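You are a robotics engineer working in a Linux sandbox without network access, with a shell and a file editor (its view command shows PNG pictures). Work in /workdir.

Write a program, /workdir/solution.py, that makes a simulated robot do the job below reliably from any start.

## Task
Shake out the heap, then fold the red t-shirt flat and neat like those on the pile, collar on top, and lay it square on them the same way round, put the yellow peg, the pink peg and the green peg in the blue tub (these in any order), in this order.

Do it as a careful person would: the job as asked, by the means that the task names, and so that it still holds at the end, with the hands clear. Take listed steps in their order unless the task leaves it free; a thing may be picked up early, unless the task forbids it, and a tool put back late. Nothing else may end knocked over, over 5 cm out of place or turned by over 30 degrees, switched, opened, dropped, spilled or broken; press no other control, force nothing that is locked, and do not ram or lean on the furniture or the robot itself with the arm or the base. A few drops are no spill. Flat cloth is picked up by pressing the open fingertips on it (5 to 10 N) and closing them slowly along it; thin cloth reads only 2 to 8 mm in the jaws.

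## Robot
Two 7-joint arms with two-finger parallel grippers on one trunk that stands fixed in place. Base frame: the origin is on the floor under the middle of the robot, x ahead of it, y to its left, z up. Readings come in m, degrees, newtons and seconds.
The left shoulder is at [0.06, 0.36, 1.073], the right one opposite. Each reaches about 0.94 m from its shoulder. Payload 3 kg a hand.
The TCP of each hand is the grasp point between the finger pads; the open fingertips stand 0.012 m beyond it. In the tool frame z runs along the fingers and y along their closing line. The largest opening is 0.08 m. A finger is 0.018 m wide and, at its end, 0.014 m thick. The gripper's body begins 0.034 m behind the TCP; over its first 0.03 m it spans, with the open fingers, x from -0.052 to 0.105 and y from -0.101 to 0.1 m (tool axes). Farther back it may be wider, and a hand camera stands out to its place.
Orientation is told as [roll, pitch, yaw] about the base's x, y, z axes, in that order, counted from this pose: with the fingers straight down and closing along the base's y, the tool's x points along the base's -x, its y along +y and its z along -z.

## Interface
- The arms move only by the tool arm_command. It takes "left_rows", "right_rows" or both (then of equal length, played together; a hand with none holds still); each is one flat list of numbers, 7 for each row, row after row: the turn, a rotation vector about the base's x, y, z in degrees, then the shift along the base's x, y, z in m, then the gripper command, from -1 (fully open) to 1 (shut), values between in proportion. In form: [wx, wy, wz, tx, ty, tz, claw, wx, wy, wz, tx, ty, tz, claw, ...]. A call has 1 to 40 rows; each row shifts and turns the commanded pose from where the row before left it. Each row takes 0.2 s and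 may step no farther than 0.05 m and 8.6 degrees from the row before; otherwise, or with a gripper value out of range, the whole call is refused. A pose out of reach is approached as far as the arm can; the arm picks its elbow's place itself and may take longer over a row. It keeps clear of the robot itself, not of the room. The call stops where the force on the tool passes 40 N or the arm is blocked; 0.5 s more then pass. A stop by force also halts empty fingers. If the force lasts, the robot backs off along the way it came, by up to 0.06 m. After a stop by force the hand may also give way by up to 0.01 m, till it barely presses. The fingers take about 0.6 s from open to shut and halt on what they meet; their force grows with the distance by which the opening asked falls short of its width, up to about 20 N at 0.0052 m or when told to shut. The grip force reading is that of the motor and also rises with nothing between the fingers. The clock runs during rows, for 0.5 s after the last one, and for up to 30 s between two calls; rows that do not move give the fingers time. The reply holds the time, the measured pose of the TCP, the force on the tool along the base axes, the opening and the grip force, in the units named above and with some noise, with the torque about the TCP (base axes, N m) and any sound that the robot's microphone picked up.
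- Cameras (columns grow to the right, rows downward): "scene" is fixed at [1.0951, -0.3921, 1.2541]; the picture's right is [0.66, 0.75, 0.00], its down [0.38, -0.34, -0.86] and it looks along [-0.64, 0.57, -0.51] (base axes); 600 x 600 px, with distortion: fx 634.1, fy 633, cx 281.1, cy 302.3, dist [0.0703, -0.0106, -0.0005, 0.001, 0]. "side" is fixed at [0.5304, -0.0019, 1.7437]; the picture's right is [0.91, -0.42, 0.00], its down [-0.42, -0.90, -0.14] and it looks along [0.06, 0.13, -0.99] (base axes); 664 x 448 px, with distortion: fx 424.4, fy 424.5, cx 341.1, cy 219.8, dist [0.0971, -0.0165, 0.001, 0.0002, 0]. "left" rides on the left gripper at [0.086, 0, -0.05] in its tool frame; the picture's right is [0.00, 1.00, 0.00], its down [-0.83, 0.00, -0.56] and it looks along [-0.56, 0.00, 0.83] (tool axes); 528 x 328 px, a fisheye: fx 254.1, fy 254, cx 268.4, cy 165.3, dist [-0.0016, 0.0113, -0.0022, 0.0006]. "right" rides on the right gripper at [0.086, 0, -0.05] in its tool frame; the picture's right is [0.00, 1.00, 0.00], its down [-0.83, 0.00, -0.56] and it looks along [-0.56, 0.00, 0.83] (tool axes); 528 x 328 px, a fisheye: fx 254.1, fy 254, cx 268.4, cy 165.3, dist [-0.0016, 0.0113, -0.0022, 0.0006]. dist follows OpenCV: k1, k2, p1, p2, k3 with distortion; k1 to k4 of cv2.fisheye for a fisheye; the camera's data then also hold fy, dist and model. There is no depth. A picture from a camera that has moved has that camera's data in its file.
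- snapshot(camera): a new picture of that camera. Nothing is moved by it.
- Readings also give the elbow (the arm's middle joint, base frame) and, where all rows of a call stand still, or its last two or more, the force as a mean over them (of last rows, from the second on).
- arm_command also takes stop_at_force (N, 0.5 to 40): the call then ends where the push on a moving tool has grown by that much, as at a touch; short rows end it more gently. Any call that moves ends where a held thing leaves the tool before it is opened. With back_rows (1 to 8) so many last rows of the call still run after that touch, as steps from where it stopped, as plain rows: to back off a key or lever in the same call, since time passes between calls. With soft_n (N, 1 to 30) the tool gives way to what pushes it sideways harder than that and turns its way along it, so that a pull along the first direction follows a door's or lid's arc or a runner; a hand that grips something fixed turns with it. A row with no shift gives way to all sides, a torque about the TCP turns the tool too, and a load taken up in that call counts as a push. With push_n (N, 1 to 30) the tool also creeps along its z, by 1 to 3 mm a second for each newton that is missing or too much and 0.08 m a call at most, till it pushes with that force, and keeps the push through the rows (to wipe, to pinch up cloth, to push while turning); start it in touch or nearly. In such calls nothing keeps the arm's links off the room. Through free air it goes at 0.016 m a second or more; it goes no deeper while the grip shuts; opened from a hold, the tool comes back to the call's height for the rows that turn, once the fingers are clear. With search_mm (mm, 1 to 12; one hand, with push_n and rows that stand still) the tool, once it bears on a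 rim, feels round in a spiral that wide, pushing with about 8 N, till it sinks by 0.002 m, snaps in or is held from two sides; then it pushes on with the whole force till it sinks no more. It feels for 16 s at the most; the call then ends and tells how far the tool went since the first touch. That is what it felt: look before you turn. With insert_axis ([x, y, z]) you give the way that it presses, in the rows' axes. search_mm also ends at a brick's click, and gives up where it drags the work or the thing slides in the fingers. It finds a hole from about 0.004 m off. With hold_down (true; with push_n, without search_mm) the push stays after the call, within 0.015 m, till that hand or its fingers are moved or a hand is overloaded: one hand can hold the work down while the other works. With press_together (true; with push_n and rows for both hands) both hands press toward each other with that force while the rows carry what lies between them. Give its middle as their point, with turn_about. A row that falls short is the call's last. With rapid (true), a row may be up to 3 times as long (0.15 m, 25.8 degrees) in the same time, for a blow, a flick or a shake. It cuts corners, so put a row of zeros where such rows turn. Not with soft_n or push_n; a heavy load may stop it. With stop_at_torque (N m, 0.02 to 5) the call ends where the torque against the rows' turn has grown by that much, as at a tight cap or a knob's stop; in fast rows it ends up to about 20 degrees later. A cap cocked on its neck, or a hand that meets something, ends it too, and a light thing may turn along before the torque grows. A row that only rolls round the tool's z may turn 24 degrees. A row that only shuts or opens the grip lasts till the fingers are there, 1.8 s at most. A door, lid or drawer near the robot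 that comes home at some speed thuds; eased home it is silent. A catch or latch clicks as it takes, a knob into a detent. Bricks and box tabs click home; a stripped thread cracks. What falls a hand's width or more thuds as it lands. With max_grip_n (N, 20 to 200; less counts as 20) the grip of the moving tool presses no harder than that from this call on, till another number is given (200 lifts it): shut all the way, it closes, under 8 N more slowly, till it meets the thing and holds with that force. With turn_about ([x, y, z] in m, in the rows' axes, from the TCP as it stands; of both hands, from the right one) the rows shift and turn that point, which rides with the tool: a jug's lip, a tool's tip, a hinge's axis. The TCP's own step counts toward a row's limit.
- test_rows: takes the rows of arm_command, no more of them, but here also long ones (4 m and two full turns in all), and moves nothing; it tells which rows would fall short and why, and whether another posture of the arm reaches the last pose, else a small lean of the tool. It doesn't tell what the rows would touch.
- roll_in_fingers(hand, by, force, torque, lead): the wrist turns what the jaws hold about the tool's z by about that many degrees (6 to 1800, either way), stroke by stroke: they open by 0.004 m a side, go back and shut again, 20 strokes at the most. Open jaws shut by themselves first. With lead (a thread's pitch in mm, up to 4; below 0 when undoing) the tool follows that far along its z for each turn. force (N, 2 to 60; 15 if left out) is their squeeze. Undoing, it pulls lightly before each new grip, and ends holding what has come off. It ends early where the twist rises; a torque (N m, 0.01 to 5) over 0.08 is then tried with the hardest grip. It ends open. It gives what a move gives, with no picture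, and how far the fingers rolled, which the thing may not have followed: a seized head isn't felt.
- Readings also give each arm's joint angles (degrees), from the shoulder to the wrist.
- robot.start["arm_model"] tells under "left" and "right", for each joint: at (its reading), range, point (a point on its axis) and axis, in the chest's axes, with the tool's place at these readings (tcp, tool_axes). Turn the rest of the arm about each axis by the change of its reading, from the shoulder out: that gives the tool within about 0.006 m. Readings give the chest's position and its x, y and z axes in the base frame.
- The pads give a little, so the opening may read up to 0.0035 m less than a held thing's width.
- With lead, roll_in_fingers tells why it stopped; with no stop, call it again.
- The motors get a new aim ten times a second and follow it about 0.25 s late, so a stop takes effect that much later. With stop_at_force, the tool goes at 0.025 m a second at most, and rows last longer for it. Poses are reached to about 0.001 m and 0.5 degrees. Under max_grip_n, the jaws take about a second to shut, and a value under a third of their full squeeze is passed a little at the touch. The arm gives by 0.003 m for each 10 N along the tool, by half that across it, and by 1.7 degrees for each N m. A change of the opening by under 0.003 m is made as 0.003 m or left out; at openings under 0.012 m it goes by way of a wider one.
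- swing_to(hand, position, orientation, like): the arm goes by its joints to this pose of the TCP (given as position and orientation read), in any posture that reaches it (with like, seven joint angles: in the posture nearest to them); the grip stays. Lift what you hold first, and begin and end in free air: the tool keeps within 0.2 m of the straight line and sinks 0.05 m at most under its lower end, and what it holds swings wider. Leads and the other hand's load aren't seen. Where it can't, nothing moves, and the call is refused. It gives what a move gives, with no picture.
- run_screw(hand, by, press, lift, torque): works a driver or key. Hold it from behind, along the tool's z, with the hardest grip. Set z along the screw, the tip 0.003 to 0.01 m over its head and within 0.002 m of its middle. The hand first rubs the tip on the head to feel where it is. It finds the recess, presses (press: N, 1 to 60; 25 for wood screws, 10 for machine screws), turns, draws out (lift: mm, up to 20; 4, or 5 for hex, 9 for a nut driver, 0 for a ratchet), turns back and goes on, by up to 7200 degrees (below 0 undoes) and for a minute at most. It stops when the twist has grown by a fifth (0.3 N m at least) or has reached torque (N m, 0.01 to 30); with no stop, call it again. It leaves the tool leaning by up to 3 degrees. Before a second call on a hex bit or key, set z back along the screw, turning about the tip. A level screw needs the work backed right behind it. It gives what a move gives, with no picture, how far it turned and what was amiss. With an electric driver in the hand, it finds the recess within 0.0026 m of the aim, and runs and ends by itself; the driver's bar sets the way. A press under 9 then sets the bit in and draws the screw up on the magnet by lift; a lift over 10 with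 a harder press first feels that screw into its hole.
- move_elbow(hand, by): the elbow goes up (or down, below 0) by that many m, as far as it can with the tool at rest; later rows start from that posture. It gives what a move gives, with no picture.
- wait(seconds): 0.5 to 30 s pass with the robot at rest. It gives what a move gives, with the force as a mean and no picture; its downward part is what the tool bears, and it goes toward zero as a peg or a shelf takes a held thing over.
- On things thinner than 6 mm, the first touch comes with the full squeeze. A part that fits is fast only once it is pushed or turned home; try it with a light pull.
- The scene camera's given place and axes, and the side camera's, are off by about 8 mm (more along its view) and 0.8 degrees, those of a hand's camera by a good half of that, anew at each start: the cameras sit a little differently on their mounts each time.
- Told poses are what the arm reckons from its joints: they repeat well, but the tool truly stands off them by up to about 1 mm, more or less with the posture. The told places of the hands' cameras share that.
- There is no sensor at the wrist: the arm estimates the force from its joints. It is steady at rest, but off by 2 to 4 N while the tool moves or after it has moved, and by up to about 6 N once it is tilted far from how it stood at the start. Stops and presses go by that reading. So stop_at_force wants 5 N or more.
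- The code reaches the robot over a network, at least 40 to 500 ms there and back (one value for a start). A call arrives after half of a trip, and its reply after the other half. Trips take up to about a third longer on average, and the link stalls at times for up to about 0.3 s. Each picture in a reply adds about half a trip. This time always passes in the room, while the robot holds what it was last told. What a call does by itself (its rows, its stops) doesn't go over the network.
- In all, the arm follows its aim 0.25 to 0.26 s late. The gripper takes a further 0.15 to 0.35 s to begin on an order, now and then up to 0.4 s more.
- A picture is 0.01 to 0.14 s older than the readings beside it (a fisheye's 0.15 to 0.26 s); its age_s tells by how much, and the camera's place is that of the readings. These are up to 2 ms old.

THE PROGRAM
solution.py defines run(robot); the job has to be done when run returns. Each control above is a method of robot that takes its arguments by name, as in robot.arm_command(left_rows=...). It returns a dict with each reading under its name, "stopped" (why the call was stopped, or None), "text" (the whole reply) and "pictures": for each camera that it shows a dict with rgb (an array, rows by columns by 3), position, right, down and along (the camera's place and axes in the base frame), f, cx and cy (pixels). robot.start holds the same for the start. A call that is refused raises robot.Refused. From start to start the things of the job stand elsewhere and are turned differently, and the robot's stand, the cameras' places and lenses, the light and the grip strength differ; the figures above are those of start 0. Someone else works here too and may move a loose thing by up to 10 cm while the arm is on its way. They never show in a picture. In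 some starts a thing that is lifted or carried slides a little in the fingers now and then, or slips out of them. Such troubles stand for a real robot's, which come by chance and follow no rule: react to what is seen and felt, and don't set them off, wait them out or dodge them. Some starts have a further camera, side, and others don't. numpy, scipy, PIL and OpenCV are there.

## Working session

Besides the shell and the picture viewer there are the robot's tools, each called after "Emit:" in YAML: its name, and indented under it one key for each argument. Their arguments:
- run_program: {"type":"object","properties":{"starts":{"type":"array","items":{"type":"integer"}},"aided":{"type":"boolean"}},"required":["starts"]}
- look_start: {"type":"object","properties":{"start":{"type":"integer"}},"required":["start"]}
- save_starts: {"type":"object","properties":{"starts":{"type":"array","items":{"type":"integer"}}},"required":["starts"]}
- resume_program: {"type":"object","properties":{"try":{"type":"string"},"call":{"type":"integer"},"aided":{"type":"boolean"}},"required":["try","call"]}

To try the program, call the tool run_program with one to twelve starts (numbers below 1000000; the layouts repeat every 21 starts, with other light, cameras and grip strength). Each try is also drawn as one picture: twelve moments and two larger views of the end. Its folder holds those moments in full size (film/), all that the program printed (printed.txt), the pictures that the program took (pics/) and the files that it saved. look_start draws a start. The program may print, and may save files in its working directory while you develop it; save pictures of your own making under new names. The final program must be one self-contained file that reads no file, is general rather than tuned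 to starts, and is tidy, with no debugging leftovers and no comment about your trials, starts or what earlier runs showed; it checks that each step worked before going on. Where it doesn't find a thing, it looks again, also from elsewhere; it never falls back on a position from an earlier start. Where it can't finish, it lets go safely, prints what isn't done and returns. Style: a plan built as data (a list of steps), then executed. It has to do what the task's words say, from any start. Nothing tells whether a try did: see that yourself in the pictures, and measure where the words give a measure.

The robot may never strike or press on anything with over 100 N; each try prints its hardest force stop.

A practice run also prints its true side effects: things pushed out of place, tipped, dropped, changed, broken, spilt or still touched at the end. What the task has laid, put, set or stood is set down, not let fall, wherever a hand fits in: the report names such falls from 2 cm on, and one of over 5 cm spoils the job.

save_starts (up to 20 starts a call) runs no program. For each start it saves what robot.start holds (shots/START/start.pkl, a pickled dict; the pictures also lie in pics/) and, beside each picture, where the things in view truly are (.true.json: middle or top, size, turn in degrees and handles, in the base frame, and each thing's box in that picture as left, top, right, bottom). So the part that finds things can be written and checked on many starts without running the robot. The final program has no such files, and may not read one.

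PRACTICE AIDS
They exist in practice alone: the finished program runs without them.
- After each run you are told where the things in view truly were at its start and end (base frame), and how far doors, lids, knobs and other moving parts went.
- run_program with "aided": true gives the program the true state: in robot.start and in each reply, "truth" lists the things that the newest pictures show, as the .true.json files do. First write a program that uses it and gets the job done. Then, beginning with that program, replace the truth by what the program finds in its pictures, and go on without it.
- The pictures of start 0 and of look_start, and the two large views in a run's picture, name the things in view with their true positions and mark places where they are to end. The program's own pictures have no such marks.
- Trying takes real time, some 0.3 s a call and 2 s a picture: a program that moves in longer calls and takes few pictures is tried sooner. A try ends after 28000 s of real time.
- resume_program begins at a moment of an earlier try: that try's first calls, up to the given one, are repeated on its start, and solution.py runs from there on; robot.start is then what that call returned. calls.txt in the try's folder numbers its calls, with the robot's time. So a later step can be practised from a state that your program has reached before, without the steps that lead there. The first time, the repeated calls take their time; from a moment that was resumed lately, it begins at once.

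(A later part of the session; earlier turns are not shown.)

```bash
cd /workdir && cat src/g_pile.py src/h_pegs.py src/z_plan.py
```

```text
# ---------------------------------------------------------------------- pile
# The pile stands beyond the right hand's reach, and a folded shirt keeps its shape only in two
# hands. So the pile is drawn nearer to take the shirt, and then pushed back to its place.
# A place of the pile is [x, y, heading of its collars].

PUSH_LEAN = 22                   # keeps the hand off the shirt, and the fingertips low on the bottom one
PUSH_STEP = 0.02
# The direction of a push is counted from that heading; offset is to the left of the pile's middle, and lean outward.
Push = collections.namedtuple("Push", "hand side offset gap lean", defaults=[FULL_GAP, 0.0])
PUSHES = [Push("left", 0, 0.0), Push("left", 0, -0.03), Push("right", 0, 0.0),
          Push("left", -90, -0.085, 0.0, 6.0), Push("left", -90, -0.085, 0.0, 16.0),
          *(Push(hand, 90, offset) for hand in HANDS for offset in (0.0, 0.02, 0.038))]
NEW_PUSH = 0.012                 # the cost of setting a hand to the pile; all costs are like metres off home
GYRATION = (PILE_SIZE ** 2).sum() / 12
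FARTHEST = 0.9                   # from its shoulder, a hand still lays a packet down


def pile_map(at):
    return polygon(rim_points(at, PILE_SIZE))


def bare_pile_in(station, views):
    """The place of the pile with nothing on it, or None."""
    mask = largest(opened(footprint(views, station.top + 0.028, station.top + 0.04, lambda view: view.colour("green")), 0.02))
    if not 0.7 < area(mask) / PILE_SIZE.prod() < 1.2:
        return None
    centre, angle, _ = rectangle(mask, 0.0 if station.pile is None else station.pile[2])
    return np.append(centre + 0.005 * towards(angle), angle)


def top_shirt_in(station, views):
    """The place of the red shirt on the pile, or None."""
    mask = shirt_map(views, station.top + PILE_HEIGHT + 0.018)
    if not 0.7 < area(mask) / PILE_SIZE.prod() < 1.4:
        return None
    centre, angle, _ = rectangle(mask, station.pile[2])
    return np.append(centre, angle)


def find_pile(station, near):
    """Look for the tub with the pegs beside it, and for the pile; chart them."""
    stacked = station.under_shirt is not None
    station.arms.move({"right": station.aside("right")}, gaps=dict.fromkeys(HANDS, FULL_GAP))
    look_for(station, "left", lambda views: tub_in(station, views), "tub",
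             (station.edge + 0.16, station.lane[1] + 0.07), yaw=0.0, height=0.42)
    station.unchart("low things")
    station.chart("pegs", pegs_in(station, station.views, PEGS), PEG_HEIGHT)
    finder = top_shirt_in if stacked else bare_pile_in
    station.pile = look_for(station, "left", lambda views: finder(station, views), "pile", near, yaw=0.0, height=0.38)
    if stacked:
        station.pile += station.under_shirt
    note('PILE', station.pile, truth('folded green t-shirt', station), truth('folded blue t-shirt', station))  #dev
    station.chart("pile", pile_map(station.pile), STACK_HEIGHT if stacked else PILE_HEIGHT)


def room_for_pile(station, *left_out):
    """A map of the distance from all else on the table."""
    return signed_distance(np.any([mask for name, (mask, _) in station.things.items() if name not in ("pile", *left_out)], axis=0))


def crowding(room, at):
    """A cost for the pile's being too near other things at these places."""
    near = np.maximum(0.012 - sample(room, rim_points(at, PILE_SIZE)).min(axis=-1), 0.0)
    return near + 50 * near ** 2


def from_home(station, at):
    """A cost for the pile's being left at these places."""
    away, turned = np.linalg.norm(at[..., :2] - station.home[:2], axis=-1), np.abs(at[..., 2] - station.home[2])
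    return away + 5 * np.maximum(away - 0.025, 0) + 0.0005 * turned + 0.008 * np.maximum(turned - 17, 0)


def push_poses(station, push, at):
    """The poses with both fingertips against the pile at these places."""
    onward, across = towards(at[..., 2] + push.side), towards(at[..., 2] + push.side + 90)
    cos, sin = towards(PUSH_LEAN)
    xy = at[..., :2] + across * push.offset - onward * (PILE_SIZE[abs(push.side) // 90] / 2 + 0.006 + TIP * sin)
    yaw = at[..., 2] + push.side - 180 * (push.hand == "left" and push.side == 90)
    z = station.top + 0.003 + TIP * cos + 0.009 * sin + 0.014 * np.radians(push.lean)
    return pose(xy, z, yaw, onward * PUSH_LEAN + towards(at[..., 2]) * push.lean)


def pushed(push, at):
    """The places that one step of a push can lead to, with its force anywhere between the fingertips."""
    turns = np.degrees(-(push.offset + np.linspace(-0.35, 0.35, 5) * push.gap) * PUSH_STEP / GYRATION)
    shifts = PUSH_STEP * towards(at[..., 2:] + push.side + turns / 2)
    return at[..., None, :] + np.insert(shifts, 2, turns, axis=-1)


class WaysHome:
    """For a grid of places of the pile, what it costs to push it home from there."""

    SPACING = np.array([0.01, 0.0125, 4.0])

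    def __init__(self, station):
        heights = station.heights_without("pile", "packet")
        self.station, self.heights = station, (heights, cv2.erode(heights, disc(0.008)))
        self.corner = np.array([station.edge + 0.15, min(station.mid, 0.0) - 0.06, -40.0])
        ticks = map(np.arange, self.corner, station.home + (0.05, 0.06, 20.0), self.SPACING)
        self.places = np.stack(np.meshgrid(*ticks, indexing="ij"), axis=-1)
        crowd = crowding(room_for_pile(station, "packet"), self.places)
        strains = {push: self.strain(push, self.places) + 0.5 * crowd for push in PUSHES}
        self.cost = from_home(station, self.places) + crowd
        self.with_hand = {push: self.cost + strains[push] for push in PUSHES}
        nexts = {push: pushed(push, self.places) for push in PUSHES}
        for _ in range(int(0.5 / PUSH_STEP)):
            for push in PUSHES:
                onward = self.onward(push, self.places, nexts[push]).min(axis=-1)
                self.with_hand[push] = strains[push] + np.minimum(self.cost, onward)
                self.cost = np.minimum(self.cost, self.with_hand[push] + NEW_PUSH)

    def value(self, table, at):
        return ndimage.map_coordinates(table, np.moveaxis((at - self.corner) / self.SPACING, -1, 0), order=1, cval=1.0)

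    def strain(self, push, at):
        """A cost for the hand's being hardly within reach, or too near other things."""
        poses = push_poses(self.station, push, at)
        short = np.maximum(0.004 - self.station.arms.limb(push.hand, poses)[2], 0.0)
        near, nearer = (~self.station.clears(poses, heights) for heights in self.heights)
        return np.minimum(200 * short ** 2, 0.3) + 0.01 * near + 0.2 * nearer

    def onward(self, push, at, nexts):
        return self.value(self.with_hand[push], nexts) + 0.0005 + 0.0002 * np.abs(nexts[..., 2] - at[..., 2:])

    def first_push(self, at):
        """The push to begin with and the places that it leads through, or None if none is worth its cost."""
        costs = {push: self.strain(push, at[None])[0] + self.onward(push, at, pushed(push, at)).min() for push in PUSHES}
        push, way = min(costs, key=costs.get), [at]
        if costs[push] + NEW_PUSH > from_home(self.station, at):
            return None
        while len(way) < 30:
            nexts = pushed(push, way[-1])
            onward = self.onward(push, way[-1], nexts)
            if len(way) > 1 and onward.min() > self.value(self.cost, way[-1][None])[0]:
                break
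            way.append(nexts[onward.argmin()])
        return push, np.array(way)


def stacking_place(station):
    """A place of the pile that both hands reach, and from near which it can be pushed home."""
    ways = WaysHome(station)
    at = ways.places
    far = at[..., :2] + PACKET_WAY[0][0] * towards(at[..., 2])
    farthest = np.max([np.linalg.norm(far + CLAMP_SPAN / 2 * towards(at[..., 2] + 90 * SIDE[h]) - station.arms.shoulder(h)[:2], axis=-1)
                       for h in HANDS], axis=0)
    costs = (ndimage.uniform_filter(ways.cost, 3) + 2 * crowding(room_for_pile(station), at) + 10 * np.maximum(farthest - FARTHEST, 0)
             + 0.0003 * np.abs(at[..., 2]) + (np.abs(at[..., 2]) > 22))
    note('SERIES', at.reshape(-1, 3)[costs.argmin()], [costs.min()], ways.cost.flat[costs.argmin()])  #dev
    return at.reshape(-1, 3)[costs.argmin()]


def drag_pile(station, goal):
    """Press both fingertips on the bare pile, and draw it round what is in the way."""
    arms, room, start = station.arms, room_for_pile(station), station.pile
    share = np.linspace(0, 1, 13)[:, None]
    bulges = np.array(list(itertools.product(np.arange(-0.08, 0.081, 0.01), np.arange(-0.08, 0.081, 0.02), (-12, -6, 0, 6, 12))))
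    ways = start + (goal - start) * share + 4 * share * (1 - share) * bulges[:, None]
    way = ways[np.argmin(crowding(room, ways).sum(axis=1) + np.abs(bulges) @ (0.08, 0.08, 0.0003))]
    note('DRAG', way[[0, 6, -1]], crowding(room, way).max())  #dev
    for lean in range(12, 25, 4):
        poses = pose(way[:, :2] - 0.045 * towards(way[:, 2]), station.top + PILE_HEIGHT + TIP, way[:, 2], lean * towards(way[:, 2]))
        if arms.reaches("left", poses, 0.005).all():
            break
    arms.move({"left": [shifted(poses[0], dz=0.08), shifted(poses[0], dz=0.012)]}, speed=(0.2, 0.08), gaps={"left": FULL_GAP})
    with contextlib.suppress(Trouble):
        arms.bear_down("left", 17)
        arms.move({"left": shifted(poses[1:], dz=arms.pose("left")[2] - poses[0, 2])}, speed=0.04, rest=1)
    end = arms.pose("left")
    station.pile = way[np.linalg.norm(poses[:, :2] - end[:2], axis=1).argmin()]
    arms.move({"left": shifted(end, dz=0.08)})


def fetch_pile(station):
    """Draw the pile past the tub, till both hands can lay the packet on it."""
    station.chart("packet", opened(station.shirt, 0.01), 0.035)
    find_pile(station, (station.edge + 0.35, station.lane[1] + 0.12) if station.pile is None else station.pile[:2])
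    if station.home is None:
        station.home = station.pile
    goal = stacking_place(station)
    for _ in range(7):
        off = station.pile - goal
        if np.hypot(*off[:2]) < 0.02 and abs(off[2]) < 5 and None not in packet_way(station, station.pile[:2], station.pile[2], PILE_HEIGHT):
            station.unchart("packet")
            return station.look()
        drag_pile(station, goal - np.append(0.008 * unit(off[:2]) + 0.005 * towards(goal[2]), 0.0))
        find_pile(station, station.pile[:2])
    raise Trouble("the pile can't be brought within reach")


def is_packet(station):
    """The packet's middle, heading and the level that it lies on, if it is whole; or None."""
    on_pile = station.pile is not None and station.shirt.any() and np.linalg.norm(middle(station.shirt) - station.pile[:2]) < 0.07
    shape = packet_shape(station, PILE_HEIGHT * on_pile, station.pile[2] if on_pile else 0.0)
    return shape and (*shape, PILE_HEIGHT * on_pile)


def packet_on_table(station):
    packet = is_packet(station)
    return packet and packet[-1] == 0


def stack(station):
    """Lift the packet by its fold and lay it on the pile."""
    centre, collar, size, level = is_packet(station)
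    at = station.pile
    way = packet_way(station, at[:2] + 0.006 * towards(at[2]), at[2], PILE_HEIGHT)
    lift_packet(station, centre - towards(collar) * (size[0] / 2 - 0.018), collar, level, 0.05, 4.0,
                (at[:2] + 0.06 * towards(at[2]), at[2], PILE_HEIGHT + 0.285))
    lay_packet(station, way)
    station.arms.move({"right": station.aside("right")}, gaps={"right": FULL_GAP})
    station.shirt = shirt_map(station.look_over("left", at[:2], 0.0, 0.4), station.top + PILE_HEIGHT + 0.018)
    shot(station, 'stacked')  #dev
    note('STACKED', at, _spy[0].truth.get('small red t-shirt'), truth('folded green t-shirt', station))  #dev
    shape = packet_shape(station, PILE_HEIGHT, at[2])
    if shape is None:
        raise Trouble("the shirt has lost its shape")
    own = (outline(opened(station.shirt, 0.01)) - at[:2]) @ turn(at[2])[:2, :2]
    edges = np.array([own.max(axis=0), -own.min(axis=0)]) - PILE_SIZE / 2
    note('EDGES', edges.ravel())  #dev
    if np.abs(edges).max() > 0.023 or abs(shape[1] - at[2]) > 12:
        raise Trouble("the shirt does not lie square on the pile")
    station.under_shirt = at - top_shirt_in(station, station.views)
    station.chart("pile", pile_map(at), STACK_HEIGHT)


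def push_pile(station, push, way):
    """Set a hand against the pile, and push it through these places."""
    arms, hand, poses = station.arms, push.hand, push_poses(station, push, way)
    note('SLIDE', hand, push.side, poses[0], poses[-1], 'goal', way[-1])  #dev
    before, after = (shifted(poses[k], *np.minimum(-0.02 * towards(way[k, 2] + push.side), (0, 1))) for k in (0, -1))
    if not (station.leaves_room(hand, before) and station.leaves_room(hand, after)):
        arms.move({OTHER[hand]: station.aside(OTHER[hand])})
    arms.move({hand: [shifted(before, dx=-0.03, dz=0.16), shifted(before, dz=0.08), shifted(before, dz=0.012), before]},
              speed=(0.22, 0.2, 0.1, 0.03), gaps={hand: push.gap})
    arms.move({hand: [*poses, after, shifted(after, dx=-0.02, dz=0.14)]}, speed=[0.055] * (len(way) + 1) + [0.15])
    station.pile = way[-1]


def return_pile(station):
    """Push the pile round the tub to where it stood."""
    for _ in range(7):
        find_pile(station, station.pile[:2])
        push = from_home(station, station.pile) > 2 * NEW_PUSH and WaysHome(station).first_push(station.pile)
        if not push:
            break
        push_pile(station, *push)
    if np.linalg.norm(station.pile[:2] - station.home[:2]) > 0.046 or abs(station.pile[2] - station.home[2]) > 27:
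        raise Trouble("the pile is not back in its place")


def clear_lane(station):
    """Get the shirt off the pile and the pile home, if it has been fetched, and chart the lane."""
    arms = station.arms
    if station.pile is not None and np.linalg.norm(station.pile[:2] - station.home[:2]) > 0.04:
        near_pile = station.shirt & grown(pile_map(station.pile), 0.02)
        if area(near_pile) > 0.0005:
            places = MAP_XY[opened(station.shirt, 0.015)]
            xy = places[np.linalg.norm(places - middle(station.shirt) + (0.03, 0.02), axis=1).argmin()]
            arms.move({"left": station.aside("left")})
            pinch_ends(station, {"right": (arms.leaning("right", xy, station.top + sample(station.heights, [xy])[0] + 0.025, 90.0), 90.0)}, 0.07)
            place = np.array([station.edge + 0.12, station.lane[0] + 0.13])
            arms.move({"right": [holding(station, "right", *way) for way in ((xy, 0.45), (place, 0.45), (place, 0.06))]}, speed=0.15)
            release(station, ["right"])
        return_pile(station)
    station.find_lane()


# ---------------------------------------------------------------------- pegs

# Where each peg goes: how far aside of the tub's middle, and how much higher than it lay on the table.
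PEGS = {"yellow": (0.019, 0.007), "pink": (-0.019, 0.007), "green": (0.0, 0.02)}
PEG_HEIGHT = 0.018
PEG_GAP = 0.04                   # the jaws' opening on the way down to a peg


def nearest_hand(station, xy):
    return min(HANDS, key=lambda h: np.linalg.norm(xy - station.arms.shoulder(h)[:2]))


def tub_in(station, views):
    """Middle and heading of the tub's long side, or None; charts it."""
    blue = footprint(views, station.top + 0.002, station.top + TUB_HEIGHT,
                     lambda view: ndimage.binary_fill_holes(view.colour("blue")))
    mask = largest(opened(blue, 0.025))
    if not 0.75 < area(mask) / TUB_SIZE.prod() < 1.25:
        return None
    centre, angle, size = rectangle(mask, 0.0)
    note('TUB', centre, angle, size, truth('blue tub', station))  #dev
    station.chart("tub", mask, TUB_HEIGHT)
    return centre, angle if size[0] > size[1] else angle + 90


def peg_in(station, views, colour):
    """The map of this peg, or None."""
    z = station.top + 0.6 * PEG_HEIGHT
    cloth = grown(opened(common_part(views, z, lambda view: shirt_pixels(view) | view.colour("green")), 0.022), 0.025)
    mask = common_part(views, z, lambda view: view.colour(colour)) & (MAP_XY[..., 0] > station.edge - 0.03)
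    found = [m for m in pieces(grown(mask, 0.004)) if 0.0008 < area(m) < 0.006 and cloth[m].mean() < 0.6]
    return max((m for m in found if 0.04 < rectangle(m, 0.0)[2].max() < 0.13), key=area, default=None)


def pegs_in(station, views, colours):
    """The map of those of these pegs that show."""
    pegs = [peg_in(station, views, colour) for colour in colours]
    return np.any([np.zeros(MAP_XY.shape[:2], bool), *(peg for peg in pegs if peg is not None)], axis=0)


def look_for(station, hand, finder, what, near, yaw=None, height=0.33):
    """Look at a place, then from other sides of it, till the finder gives something."""
    for *shift, higher in ((0, 0, 0), (0, 0.12, 0.1), (0, -0.15, 0.1), (0.1, 0, 0.1)):
        found = finder(station.look_over(hand, np.add(near, shift), -90 * SIDE[hand] if yaw is None else yaw, height + higher))
        if found is not None:
            return found
    raise Trouble(f"the {what} is not to be seen")


def peg_grasp(station, hand, peg, others):
    """The pose and the opening that take a peg across its middle, or as near to that as its neighbours allow."""
    centre, axis, _ = rectangle(peg, long_axis(peg))
    room = signed_distance(others | (station.heights > 0) & ~grown(peg, 0.004))
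    options = []
    for along in (0.0, -0.01, 0.01, -0.02, 0.02, -0.028, 0.028):
        xy = centre + along * towards(axis)
        for cost, p in station.grasp_poses(hand, xy, station.top + TIP + 0.005, axis, 45, 16):
            askew = abs(wrap(p[3] - axis, period=180)) / 45
            gap = PEG_GAP + 0.02 * askew ** 2
            fingers = xy + np.outer((-1, 1), towards(p[3] + 90)) * (gap / 2 + 0.007)
            crowding = max(0.0, 0.016 - sample(room, fingers).min())
            options.append((cost + (30 + 60 * askew) * abs(along) + 200 * crowding + askew ** 2, p, gap))
    if not options:
        raise Trouble("no hand fits round the peg")
    return min(options, key=lambda option: option[0])[1:]


def pick_peg(station, hand, colour, peg):
    """Take the peg, aiming again from close above it; returns the pose and how far off its middle that is."""
    arms, top = station.arms, station.top
    crowd = pegs_in(station, station.views, set(PEGS) - {colour})
    p, gap = peg_grasp(station, hand, peg, crowd)
    for _ in range(3):
        arms.move({hand: at_height(p, top + 0.14)}, rest=1)
        station.views = [station.view(hand)]
        dump('hover', station)  #dev
        peg = peg_in(station, station.views, colour)
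        if peg is None:
            raise Trouble("it has gone from where it lay")
        aimed, (p, gap) = p, peg_grasp(station, hand, peg, crowd)
        if np.linalg.norm(p[:2] - aimed[:2]) < 0.015:
            break
    arms.move({hand: [at_height(p, top + 0.11), shifted(p, dz=0.025)]}, gaps={hand: gap}, speed=0.12)
    if arms.feel(hand, p) > 0.006:
        raise Trouble("the fingers met something on the way down")
    arms.jaws({hand: 0.0})
    if arms.opening(hand) < 0.006:
        raise Trouble("the fingers closed on nothing")
    return p, (p[:2] - rectangle(peg, 0.0)[0]) @ towards(p[3])


def peg_release(station, hand, grasp, off_middle, tub, spot):
    """The pose that sets the held peg down in the tub: across it, unless the pile keeps the hand too high that way."""
    arms, (centre, angle) = station.arms, tub

    def lowest(yaw, aside, rise):
        p = pose(centre + aside * towards(yaw + 90) + off_middle * towards(yaw), grasp[2] + rise, yaw,
                 turn(yaw - grasp[3])[:2, :2] @ grasp[4:])
        while not station.clears(p):
            p[2] += 0.002
        return p

    yaws = arms.unwound(hand, centre, wrap(angle + 90, -90 * SIDE[hand], 180) + SIDE[hand] * np.arange(0, 91, 15))
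    yaw = min(yaws, key=lambda yaw: max(lowest(yaw, *other)[2] for other in PEGS.values())
              + (not arms.reaches(hand, lowest(yaw, *spot))))
    return lowest(yaw, *spot)


def lower_peg(station, hand, grasp, p):
    """Carry the held peg from the pose of its grasp to that of its release."""
    arms, top = station.arms, station.top
    way = [at_height(grasp, top + 0.09), at_height(p, top + 0.09), at_height(p, top + 0.073)]
    arms.move({hand: way}, speed=0.12)
    if arms.opening(hand) < 0.006:
        raise Trouble("it slipped out of the fingers")
    if arms.feel(hand, p) > 0.028:
        arms.move({hand: [way[1], way[0], shifted(grasp, dz=0.004)]}, speed=0.1)
        raise Trouble("it met the tub's rim")
    arms.jaws({hand: arms.opening(hand) + 0.009})


def shows_in_tub(station, tub, colour):
    inside = (np.abs((MAP_XY - tub[0]) @ turn(tub[1])[:2, :2]) < TUB_SIZE / 2 - 0.004).all(axis=-1)
    return area(inside & common_part(station.views, station.top + 0.025, lambda view: view.colour(colour))) > 0.0001


def put_peg(station, colour):
    arms = station.arms
    tub = np.array([station.edge + 0.12, station.lane[1] + 0.08]), 0.0
    hand = nearest_hand(station, tub[0])
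    arms.move({OTHER[hand]: station.aside(OTHER[hand]), hand: at_height(arms.pose(hand), station.top + 0.33)},
              gaps={hand: FULL_GAP})
    for _ in range(7):
        tub = look_for(station, hand, lambda views: tub_in(station, views), "tub", tub[0] + (0.0, 0.05))
        peg = peg_in(station, station.views, colour)
        if shows_in_tub(station, tub, colour) and (peg is None or np.linalg.norm(middle(peg) - tub[0]) < 0.05):
            return
        if peg is None:
            peg = look_for(station, hand, lambda views: peg_in(station, views, colour), colour + " peg", tub[0] + (0.0, 0.15))
        note('PEG', colour, rectangle(peg, long_axis(peg)), truth(colour + ' peg', station))  #dev
        if np.linalg.norm(middle(peg) - tub[0]) < 0.045:
            return
        try:
            grasp, off_middle = pick_peg(station, hand, colour, peg)
            lower_peg(station, hand, grasp, peg_release(station, hand, grasp, off_middle, tub, PEGS[colour]))
        except Trouble as trouble:
            print(f"The {colour} peg needs another go: {trouble}")
            arms.jaws({hand: min(arms.opening(hand) + 0.012, FULL_GAP)})
        arms.move({hand: at_height(arms.pose(hand), station.top + 0.12)})
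        arms.gap[hand] = FULL_GAP
    raise Trouble(f"the {colour} peg is not in the tub")


# ---------------------------------------------------------------------- plan

# needs tells from the last look whether the shirt is as the step wants it; that checks the step before.
Step = collections.namedtuple("Step", "name act needs", defaults=[None])

PLAN = [
    Step("find the table and the heap", survey),
    Step("shake out the heap", shake_out),
    Step("lay a shoulder of the shirt bare", bare_shoulder, needs=open_hem),
    Step("spread the shirt out", spread, needs=far_shoulder),
    Step("smooth it with its chest up", face_up, needs=near_side),
    Step("fold its sides under", fold_sides, needs=fold_line),
    Step("fold it in half", fold_in_half, needs=strip_shape),
    Step("bring the pile within reach", fetch_pile, needs=packet_on_table),
    Step("lay the shirt on the pile", stack, needs=is_packet),
    Step("slide the pile back to its place", return_pile),
    *(Step(f"put the {colour} peg in the tub", functools.partial(put_peg, colour=colour)) for colour in PEGS),
]
MOST_SETBACKS = 8
MOST_GOES = 2                    # at a step that needs something, before the shirt is shaken out anew


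def step_to_resume(station, index, goes):
    """After a setback: let go, look, and find the latest step up to this one that can be begun."""
    if station.lane is not None:
        let_go(station)
    if PLAN[index].needs:
        station.look()
    while PLAN[index].needs and (goes[index] >= MOST_GOES or not PLAN[index].needs(station)):
        index -= 1
    return index


def run(robot):
    robot = Spy(robot)  #dev
    station, goes = Station(robot), collections.Counter()
    index, setbacks, troubled = 0, 0, False
    while index < len(PLAN) and setbacks <= MOST_SETBACKS:
        try:
            if troubled:
                index, troubled = step_to_resume(station, index, goes), False
            step = PLAN[index]
            note('STEP', step.name, robot.t)  #dev
            if step.needs is None:
                goes.clear()
            elif not step.needs(station):
                raise Trouble("the shirt does not lie as this step needs")
            goes[index] += 1
            step.act(station)
            index += 1
        except (Trouble, robot.Refused) as trouble:
            print(f"Setback at '{PLAN[index].name}': {trouble}")
            note('SETBACK', PLAN[index].name, trouble)  #dev
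            setbacks, troubled = setbacks + 1, True
    with contextlib.suppress(Trouble, robot.Refused):
        if station.lane is not None:
            let_go(station)
    print("Not done: " + "; ".join(step.name for step in PLAN[index:]) if index < len(PLAN) else "Done.")
    shot(station, 'end')  #dev
```

```bash
cd /workdir && ls runs/045_* && d=$(ls -d runs/045_*)/start50 && ls $d | head -80 && grep -v PART $d/log.txt | tail -40 | cut -c1-220; cat $d/printed.txt | tail -20; tail -40 $d/calls.txt | cut -c1-200
```

```text
runs/045_start43:
calls.txt
film
film.png
log.txt
pics
printed.txt
solution.py
v01_first.jpg
v01_first.pkl
v02_lane.jpg
v02_lane.pkl
v03_lane.jpg
v03_lane.pkl
v04_look.jpg
v04_look.pkl
v05_look.jpg
v05_look.pkl
v06_look.jpg
v06_look.pkl
v07_look.jpg
v07_look.pkl
v08_look.jpg
v08_look.pkl
v09_look.jpg
v09_look.pkl
v10_lane.jpg
v10_lane.pkl
v11_lane.jpg
v11_lane.pkl
v12_look.jpg
v12_look.pkl
v13_look.jpg
v13_look.pkl
v14_look.jpg
v14_look.pkl
v15_look.jpg
v15_look.pkl
v16_look.jpg
v16_look.pkl
v17_lane.jpg
v17_lane.pkl
v18_look.jpg
v18_look.pkl
v19_look.jpg
v19_look.pkl
v20_look.jpg
v20_look.pkl
v21_look.jpg
v21_look.pkl
v22_look.jpg
v22_look.pkl
v23_look.jpg
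v23_look.pkl
v24_look.jpg
v24_look.pkl
v25_hang.jpg
v26_look.jpg
v26_look.pkl
v27_over.jpg
v27_over.pkl
v28_over.jpg
v28_over.pkl
v29_over.jpg
v29_over.pkl
v30_over.jpg
v30_over.pkl
v31_look.jpg
v31_look.pkl
v32_hang.jpg
v33_over.jpg
v33_over.pkl
v34_stacked.jpg
v35_over.jpg
v35_over.pkl
v36_over.jpg
v36_over.pkl
v37_over.jpg
v37_over.pkl
v38_over.jpg
v38_over.pkl
v39_over.jpg
v39_over.pkl
v40_over.jpg
v40_over.pkl
v41_over.jpg
v41_over.pkl
v42_hover.jpg
v42_hover.pkl
v43_over.jpg
v43_over.pkl
v44_over.jpg
v44_over.pkl
v45_hover.jpg
v45_hover.pkl
v46_over.jpg
v46_over.pkl
v47_over.jpg
v47_over.pkl
v48_hover.jpg
v48_hover.pkl
v49_over.jpg
v49_over.pkl
v50_end.jpg

runs/045_start44:
calls.txt
film
film.png
log.txt
pics
printed.txt
solution.py
v01_first.jpg
v01_first.pkl
v02_lane.jpg
v02_lane.pkl
v03_lane.jpg
v03_lane.pkl
v04_look.jpg
v04_look.pkl
v05_look.jpg
v05_look.pkl
v06_look.jpg
v06_look.pkl
v07_look.jpg
v07_look.pkl
v08_look.jpg
v08_look.pkl
v09_look.jpg
v09_look.pkl
v10_look.jpg
v10_look.pkl
v11_lane.jpg
v11_lane.pkl
v12_look.jpg
v12_look.pkl
v13_look.jpg
v13_look.pkl
v14_look.jpg
v14_look.pkl
v15_look.jpg
v15_look.pkl
v16_look.jpg
v16_look.pkl
v17_look.jpg
v17_look.pkl
v18_look.jpg
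v18_look.pkl
v19_hang.jpg
v20_look.jpg
v20_look.pkl
v21_over.jpg
v21_over.pkl
v22_over.jpg
v22_over.pkl
v23_over.jpg
v23_over.pkl
v24_over.jpg
v24_over.pkl
v25_look.jpg
v25_look.pkl
v26_hang.jpg
v27_over.jpg
v27_over.pkl
v28_stacked.jpg
v29_over.jpg
v29_over.pkl
v30_over.jpg
v30_over.pkl
v31_over.jpg
v31_over.pkl
v32_over.jpg
v32_over.pkl
v33_over.jpg
v33_over.pkl
v34_hover.jpg
v34_hover.pkl
v35_over.jpg
v35_over.pkl
v36_over.jpg
v36_over.pkl
v37_hover.jpg
v37_hover.pkl
v38_over.jpg
v38_over.pkl
v39_over.jpg
v39_over.pkl
v40_hover.jpg
v40_hover.pkl
v41_over.jpg
v41_over.pkl
v42_end.jpg

runs/045_start46:
calls.txt
film
film.png
log.txt
pics
printed.txt
solution.py
v01_first.jpg
v01_first.pkl
v02_lane.jpg
v02_lane.pkl
v03_lane.jpg
v03_lane.pkl
v04_look.jpg
v04_look.pkl
v05_look.jpg
v05_look.pkl
v06_look.jpg
v06_look.pkl
v07_look.jpg
v07_look.pkl
v08_look.jpg
v08_look.pkl
v09_look.jpg
v09_look.pkl
v10_look.jpg
v10_look.pkl
v11_hang.jpg
v12_look.jpg
v12_look.pkl
v13_look.jpg
v13_look.pkl
v14_lane.jpg
v14_lane.pkl
v15_look.jpg
v15_look.pkl
v16_look.jpg
v16_look.pkl
v17_look.jpg
v17_look.pkl
v18_look.jpg
v18_look.pkl
v19_look.jpg
v19_look.pkl
v20_look.jpg
v20_look.pkl
v21_look.jpg
v21_look.pkl
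v22_look.jpg
v22_look.pkl
v23_look.jpg
v23_look.pkl
v24_look.jpg
v24_look.pkl
v25_look.jpg
v25_look.pkl
v26_look.jpg
v26_look.pkl
v27_hang.jpg
v28_look.jpg
v28_look.pkl
v29_over.jpg
v29_over.pkl
v30_over.jpg
v30_over.pkl
v31_over.jpg
v31_over.pkl
v32_over.jpg
v32_over.pkl
v33_look.jpg
v33_look.pkl
v34_hang.jpg
v35_over.jpg
v35_over.pkl
v36_stacked.jpg
v37_over.jpg
v37_over.pkl
v38_over.jpg
v38_over.pkl
v39_over.jpg
v39_over.pkl
v40_over.jpg
v40_over.pkl
v41_over.jpg
v41_over.pkl
v42_over.jpg
v42_over.pkl
v43_over.jpg
v43_over.pkl
v44_hover.jpg
v44_hover.pkl
v45_over.jpg
v45_over.pkl
v46_over.jpg
v46_over.pkl
v47_hover.jpg
v47_hover.pkl
v48_over.jpg
v48_over.pkl
v49_over.jpg
v49_over.pkl
v50_hover.jpg
v50_hover.pkl
v51_over.jpg
v51_over.pkl
v52_end.jpg

runs/045_start50:
calls.txt
film
film.png
log.txt
pics
printed.txt
solution.py
v01_first.jpg
v01_first.pkl
v02_lane.jpg
v02_lane.pkl
v03_lane.jpg
v03_lane.pkl
v04_look.jpg
v04_look.pkl
v05_look.jpg
v05_look.pkl
v06_look.jpg
v06_look.pkl
v07_look.jpg
v07_look.pkl
v08_look.jpg
v08_look.pkl
v09_look.jpg
v09_look.pkl
v10_look.jpg
v10_look.pkl
v11_look.jpg
v11_look.pkl
v12_look.jpg
v12_look.pkl
v13_look.jpg
v13_look.pkl
v14_hang.jpg
v15_look.jpg
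v15_look.pkl
v16_look.jpg
v16_look.pkl
v17_lane.jpg
v17_lane.pkl
v18_look.jpg
v18_look.pkl
v19_look.jpg
v19_look.pkl
v20_look.jpg
v20_look.pkl
v21_lane.jpg
v21_lane.pkl
v22_lane.jpg
v22_lane.pkl
v23_end.jpg

runs/045_start52:
calls.txt
film
film.png
log.txt
pics
printed.txt
solution.py
v01_first.jpg
v01_first.pkl
v02_lane.jpg
v02_lane.pkl
v03_lane.jpg
v03_lane.pkl
v04_look.jpg
v04_look.pkl
v05_look.jpg
v05_look.pkl
v06_look.jpg
v06_look.pkl
v07_look.jpg
v07_look.pkl
v08_look.jpg
v08_look.pkl
v09_look.jpg
v09_look.pkl
v10_look.jpg
v10_look.pkl
v11_hang.jpg
v12_look.jpg
v12_look.pkl
v13_over.jpg
v13_over.pkl
v14_over.jpg
v14_over.pkl
v15_over.jpg
v15_over.pkl
v16_over.jpg
v16_over.pkl
v17_look.jpg
v17_look.pkl
v18_hang.jpg
v19_over.jpg
v19_over.pkl
v20_stacked.jpg
v21_over.jpg
v21_over.pkl
v22_over.jpg
v22_over.pkl
v23_over.jpg
v23_over.pkl
v24_over.jpg
v24_over.pkl
v25_over.jpg
v25_over.pkl
v26_hover.jpg
v26_hover.pkl
v27_hover.jpg
v27_hover.pkl
v28_over.jpg
v28_over.pkl
v29_over.jpg
v29_over.pkl
v30_hover.jpg
v30_hover.pkl
v31_over.jpg
v31_over.pkl
v32_over.jpg
v32_over.pkl
v33_hover.jpg
v33_hover.pkl
v34_hover.jpg
v34_hover.pkl
v35_over.jpg
v35_over.pkl
v36_end.jpg

runs/045_start54:
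calls.txt
film
film.png
log.txt
pics
printed.txt
solution.py
v01_first.jpg
v01_first.pkl
v02_lane.jpg
v02_lane.pkl
v03_lane.jpg
v03_lane.pkl
v04_look.jpg
v04_look.pkl
v05_look.jpg
v05_look.pkl
v06_look.jpg
v06_look.pkl
v07_look.jpg
v07_look.pkl
v08_look.jpg
v08_look.pkl
v09_look.jpg
v09_look.pkl
v10_look.jpg
v10_look.pkl
v11_look.jpg
v11_look.pkl
v12_look.jpg
v12_look.pkl
v13_look.jpg
v13_look.pkl
v14_look.jpg
v14_look.pkl
v15_look.jpg
v15_look.pkl
v16_look.jpg
v16_look.pkl
v17_look.jpg
v17_look.pkl
v18_lane.jpg
v18_lane.pkl
v19_look.jpg
v19_look.pkl
v20_look.jpg
v20_look.pkl
v21_look.jpg
v21_look.pkl
v22_look.jpg
v22_look.pkl
v23_look.jpg
v23_look.pkl
v24_lane.jpg
v24_lane.pkl
v25_look.jpg
v25_look.pkl
v26_look.jpg
v26_look.pkl
v27_look.jpg
v27_look.pkl
v28_look.jpg
v28_look.pkl
v29_look.jpg
v29_look.pkl
v30_look.jpg
v30_look.pkl
v31_look.jpg
v31_look.pkl
v32_look.jpg
v32_look.pkl
v33_lane.jpg
v33_lane.pkl
v34_look.jpg
v34_look.pkl
v35_look.jpg
v35_look.pkl
v36_look.jpg
v36_look.pkl
v37_look.jpg
v37_look.pkl
v38_look.jpg
v38_look.pkl
v39_look.jpg
v39_look.pkl
v40_look.jpg
v40_look.pkl
v41_hang.jpg
v42_look.jpg
v42_look.pkl
v43_over.jpg
v43_over.pkl
v44_over.jpg
v44_over.pkl
v45_over.jpg
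v45_over.pkl
v46_over.jpg
v46_over.pkl
v47_look.jpg
v47_look.pkl
v48_hang.jpg
v49_over.jpg
v49_over.pkl
v50_stacked.jpg
v51_over.jpg
v51_over.pkl
v52_over.jpg
v52_over.pkl
v53_over.jpg
v53_over.pkl
v54_over.jpg
v54_over.pkl
v55_over.jpg
v55_over.pkl
v56_over.jpg
v56_over.pkl
v57_over.jpg
v57_over.pkl
v58_hover.jpg
v58_hover.pkl
v59_over.jpg
v59_over.pkl
v60_over.jpg
v60_over.pkl
v61_hover.jpg
v61_hover.pkl
v62_over.jpg
v62_over.pkl
v63_over.jpg
v63_over.pkl
v64_hover.jpg
v64_hover.pkl
v65_over.jpg
v65_over.pkl
v66_hover.jpg
v66_hover.pkl
v67_over.jpg
v67_over.pkl
v68_end.jpg

runs/045_start55:
calls.txt
film
film.png
log.txt
pics
printed.txt
solution.py
v01_first.jpg
v01_first.pkl
v02_lane.jpg
v02_lane.pkl
v03_lane.jpg
v03_lane.pkl
v04_look.jpg
v04_look.pkl
v05_look.jpg
v05_look.pkl
v06_look.jpg
v06_look.pkl
v07_look.jpg
v07_look.pkl
v08_look.jpg
v08_look.pkl
v09_look.jpg
v09_look.pkl
v10_look.jpg
v10_look.pkl
v11_hang.jpg
v12_look.jpg
v12_look.pkl
v13_over.jpg
v13_over.pkl
v14_over.jpg
v14_over.pkl
v15_over.jpg
v15_over.pkl
v16_over.jpg
v16_over.pkl
v17_look.jpg
v17_look.pkl
v18_hang.jpg
v19_over.jpg
v19_over.pkl
v20_stacked.jpg
v21_over.jpg
v21_over.pkl
v22_over.jpg
v22_over.pkl
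v23_over.jpg
v23_over.pkl
v24_over.jpg
v24_over.pkl
v25_over.jpg
v25_over.pkl
v26_over.jpg
v26_over.pkl
v27_over.jpg
v27_over.pkl
v28_hover.jpg
v28_hover.pkl
v29_over.jpg
v29_over.pkl
v30_over.jpg
v30_over.pkl
v31_hover.jpg
v31_hover.pkl
v32_over.jpg
v32_over.pkl
v33_over.jpg
v33_over.pkl
v34_hover.jpg
v34_hover.pkl
v35_hover.jpg
v35_hover.pkl
v36_over.jpg
v36_over.pkl
v37_end.jpg

runs/045_start60:
calls.txt
film
film.png
log.txt
pics
printed.txt
solution.py
v01_first.jpg
v01_first.pkl
v02_lane.jpg
v02_lane.pkl
v03_lane.jpg
v03_lane.pkl
v04_look.jpg
v04_look.pkl
v05_look.jpg
v05_look.pkl
v06_look.jpg
v06_look.pkl
v07_look.jpg
v07_look.pkl
v08_look.jpg
v08_look.pkl
v09_look.jpg
v09_look.pkl
v10_look.jpg
v10_look.pkl
v11_hang.jpg
v12_look.jpg
v12_look.pkl
v13_over.jpg
v13_over.pkl
v14_over.jpg
v14_over.pkl
v15_over.jpg
v15_over.pkl
v16_over.jpg
v16_over.pkl
v17_over.jpg
v17_over.pkl
v18_over.jpg
v18_over.pkl
v19_over.jpg
v19_over.pkl
v20_over.jpg
v20_over.pkl
v21_look.jpg
v21_look.pkl
v22_hang.jpg
v23_over.jpg
v23_over.pkl
v24_stacked.jpg
v25_over.jpg
v25_over.pkl
v26_over.jpg
v26_over.pkl
v27_over.jpg
v27_over.pkl
v28_over.jpg
v28_over.pkl
v29_over.jpg
v29_over.pkl
v30_over.jpg
v30_over.pkl
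v31_over.jpg
v31_over.pkl
v32_over.jpg
v32_over.pkl
v33_over.jpg
v33_over.pkl
v34_hover.jpg
v34_hover.pkl
v35_over.jpg
v35_over.pkl
v36_over.jpg
v36_over.pkl
v37_hover.jpg
v37_hover.pkl
v38_over.jpg
v38_over.pkl
v39_over.jpg
v39_over.pkl
v40_hover.jpg
v40_hover.pkl
v41_over.jpg
v41_over.pkl
v42_hover.jpg
v42_hover.pkl
v43_over.jpg
v43_over.pkl
v44_hover.jpg
v44_hover.pkl
v45_over.jpg
v45_over.pkl
v46_hover.jpg
v46_hover.pkl
v47_over.jpg
v47_over.pkl
v48_end.jpg

runs/045_start61:
calls.txt
film
film.png
log.txt
pics
printed.txt
solution.py
v01_first.jpg
v01_first.pkl
v02_lane.jpg
v02_lane.pkl
v03_lane.jpg
v03_lane.pkl
v04_look.jpg
v04_look.pkl
v05_look.jpg
v05_look.pkl
v06_look.jpg
v06_look.pkl
v07_look.jpg
v07_look.pkl
v08_look.jpg
v08_look.pkl
v09_look.jpg
v09_look.pkl
v10_look.jpg
v10_look.pkl
v11_look.jpg
v11_look.pkl
v12_look.jpg
v12_look.pkl
v13_look.jpg
v13_look.pkl
v14_look.jpg
v14_look.pkl
v15_look.jpg
v15_look.pkl
v16_look.jpg
v16_look.pkl
v17_hang.jpg
v18_look.jpg
v18_look.pkl
v19_look.jpg
v19_look.pkl
v20_over.jpg
v20_over.pkl
v21_over.jpg
v21_over.pkl
v22_over.jpg
v22_over.pkl
v23_over.jpg
v23_over.pkl
v24_look.jpg
v24_look.pkl
v25_look.jpg
v25_look.pkl
v26_over.jpg
v26_over.pkl
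v27_over.jpg
v27_over.pkl
v28_over.jpg
v28_over.pkl
v29_over.jpg
v29_over.pkl
v30_lane.jpg
v30_lane.pkl
v31_look.jpg
v31_look.pkl
v32_look.jpg
v32_look.pkl
v33_look.jpg
v33_look.pkl
v34_look.jpg
v34_look.pkl
v35_look.jpg
v35_look.pkl
v36_look.jpg
v36_look.pkl
v37_look.jpg
v37_look.pkl
v38_look.jpg
v38_look.pkl
v39_look.jpg
v39_look.pkl
v40_look.jpg
v40_look.pkl
v41_look.jpg
v41_look.pkl
v42_look.jpg
v42_look.pkl
v43_look.jpg
v43_look.pkl
v44_look.jpg
v44_look.pkl
v45_lane.jpg
v45_lane.pkl
v46_look.jpg
v46_look.pkl
v47_look.jpg
v47_look.pkl
v48_look.jpg
v48_look.pkl
v49_look.jpg
v49_look.pkl
v50_look.jpg
v50_look.pkl
v51_look.jpg
v51_look.pkl
v52_look.jpg
v52_look.pkl
v53_hang.jpg
v54_look.jpg
v54_look.pkl
v55_end.jpg

runs/045_start62:
calls.txt
film
film.png
log.txt
pics
printed.txt
solution.py
v01_first.jpg
v01_first.pkl
v02_lane.jpg
v02_lane.pkl
v03_lane.jpg
v03_lane.pkl
v04_look.jpg
v04_look.pkl
v05_look.jpg
v05_look.pkl
v06_look.jpg
v06_look.pkl
v07_look.jpg
v07_look.pkl
v08_look.jpg
v08_look.pkl
v09_look.jpg
v09_look.pkl
v10_look.jpg
v10_look.pkl
v11_look.jpg
v11_look.pkl
v12_hang.jpg
v13_look.jpg
v13_look.pkl
v14_over.jpg
v14_over.pkl
v15_over.jpg
v15_over.pkl
v16_over.jpg
v16_over.pkl
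v17_over.jpg
v17_over.pkl
v18_look.jpg
v18_look.pkl
v19_look.jpg
v19_look.pkl
v20_look.jpg
v20_look.pkl
v21_over.jpg
v21_over.pkl
v22_over.jpg
v22_over.pkl
v23_over.jpg
v23_over.pkl
v24_over.jpg
v24_over.pkl
v25_look.jpg
v25_look.pkl
v26_look.jpg
v26_look.pkl
v27_over.jpg
v27_over.pkl
v28_over.jpg
v28_over.pkl
v29_over.jpg
v29_over.pkl
v30_over.jpg
v30_over.pkl
v31_over.jpg
v31_over.pkl
v32_over.jpg
v32_over.pkl
v33_lane.jpg
v33_lane.pkl
v34_look.jpg
v34_look.pkl
v35_look.jpg
v35_look.pkl
v36_look.jpg
v36_look.pkl
v37_look.jpg
v37_look.pkl
v38_look.jpg
v38_look.pkl
v39_look.jpg
v39_look.pkl
v40_look.jpg
v40_look.pkl
v41_hang.jpg
v42_look.jpg
v42_look.pkl
v43_over.jpg
v43_over.pkl
v44_over.jpg
v44_over.pkl
v45_over.jpg
v45_over.pkl
v46_over.jpg
v46_over.pkl
v47_look.jpg
v47_look.pkl
v48_hang.jpg
v49_over.jpg
v49_over.pkl
v50_stacked.jpg
v51_over.jpg
v51_over.pkl
v52_over.jpg
v52_over.pkl
v53_over.jpg
v53_over.pkl
v54_over.jpg
v54_over.pkl
v55_over.jpg
v55_over.pkl
v56_hover.jpg
v56_hover.pkl
v57_over.jpg
v57_over.pkl
v58_over.jpg
v58_over.pkl
v59_hover.jpg
v59_hover.pkl
v60_hover.jpg
v60_hover.pkl
v61_over.jpg
v61_over.pkl
v62_over.jpg
v62_over.pkl
v63_hover.jpg
v63_hover.pkl
v64_hover.jpg
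v64_hover.pkl
v65_over.jpg
v65_over.pkl
v66_end.jpg
runs/045_start43:
calls.txt
film
film.png
log.txt
pics
printed.txt
solution.py
v01_first.jpg
v01_first.pkl
v02_lane.jpg
v02_lane.pkl
v03_lane.jpg
v03_lane.pkl
v04_look.jpg
v04_look.pkl
v05_look.jpg
v05_look.pkl
v06_look.jpg
v06_look.pkl
v07_look.jpg
v07_look.pkl
v08_look.jpg
v08_look.pkl
v09_look.jpg
v09_look.pkl
v10_lane.jpg
v10_lane.pkl
v11_lane.jpg
v11_lane.pkl
v12_look.jpg
v12_look.pkl
v13_look.jpg
v13_look.pkl
v14_look.jpg
v14_look.pkl
v15_look.jpg
v15_look.pkl
v16_look.jpg
v16_look.pkl
v17_lane.jpg
v17_lane.pkl
v18_look.jpg
v18_look.pkl
v19_look.jpg
v19_look.pkl
v20_look.jpg
v20_look.pkl
v21_look.jpg
v21_look.pkl
v22_look.jpg
v22_look.pkl
v23_look.jpg
v23_look.pkl
v24_look.jpg
v24_look.pkl
v25_hang.jpg
v26_look.jpg
v26_look.pkl
v27_over.jpg
v27_over.pkl
v28_over.jpg
v28_over.pkl
v29_over.jpg
v29_over.pkl
v30_over.jpg
v30_over.pkl
v31_look.jpg
v31_look.pkl
v32_hang.jpg
v33_over.jpg
v33_over.pkl
v34_stacked.jpg
v35_over.jpg
v35_over.pkl
v36_over.jpg
v36_over.pkl
v37_over.jpg
v37_over.pkl
v38_over.jpgls: cannot access 'runs/045_start62/start50': No such file or directory
grep: runs/045_start43: Is a directory
grep: runs/045_start44: Is a directory
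grep: runs/045_start46: Is a directory
grep: runs/045_start50: Is a directory
grep: runs/045_start52: Is a directory
grep: runs/045_start54: Is a directory
grep: runs/045_start55: Is a directory
grep: runs/045_start60: Is a directory
grep: runs/045_start61: Is a directory
grep: runs/045_start62/start50/log.txt: No such file or directory
cat: runs/045_start43: Is a directory
cat: runs/045_start44: Is a directory
cat: runs/045_start46: Is a directory
cat: runs/045_start50: Is a directory
cat: runs/045_start52: Is a directory
cat: runs/045_start54: Is a directory
cat: runs/045_start55: Is a directory
cat: runs/045_start60: Is a directory
cat: runs/045_start61: Is a directory
cat: runs/045_start62/start50/printed.txt: No such file or directory
tail: option used in invalid context -- 4
```

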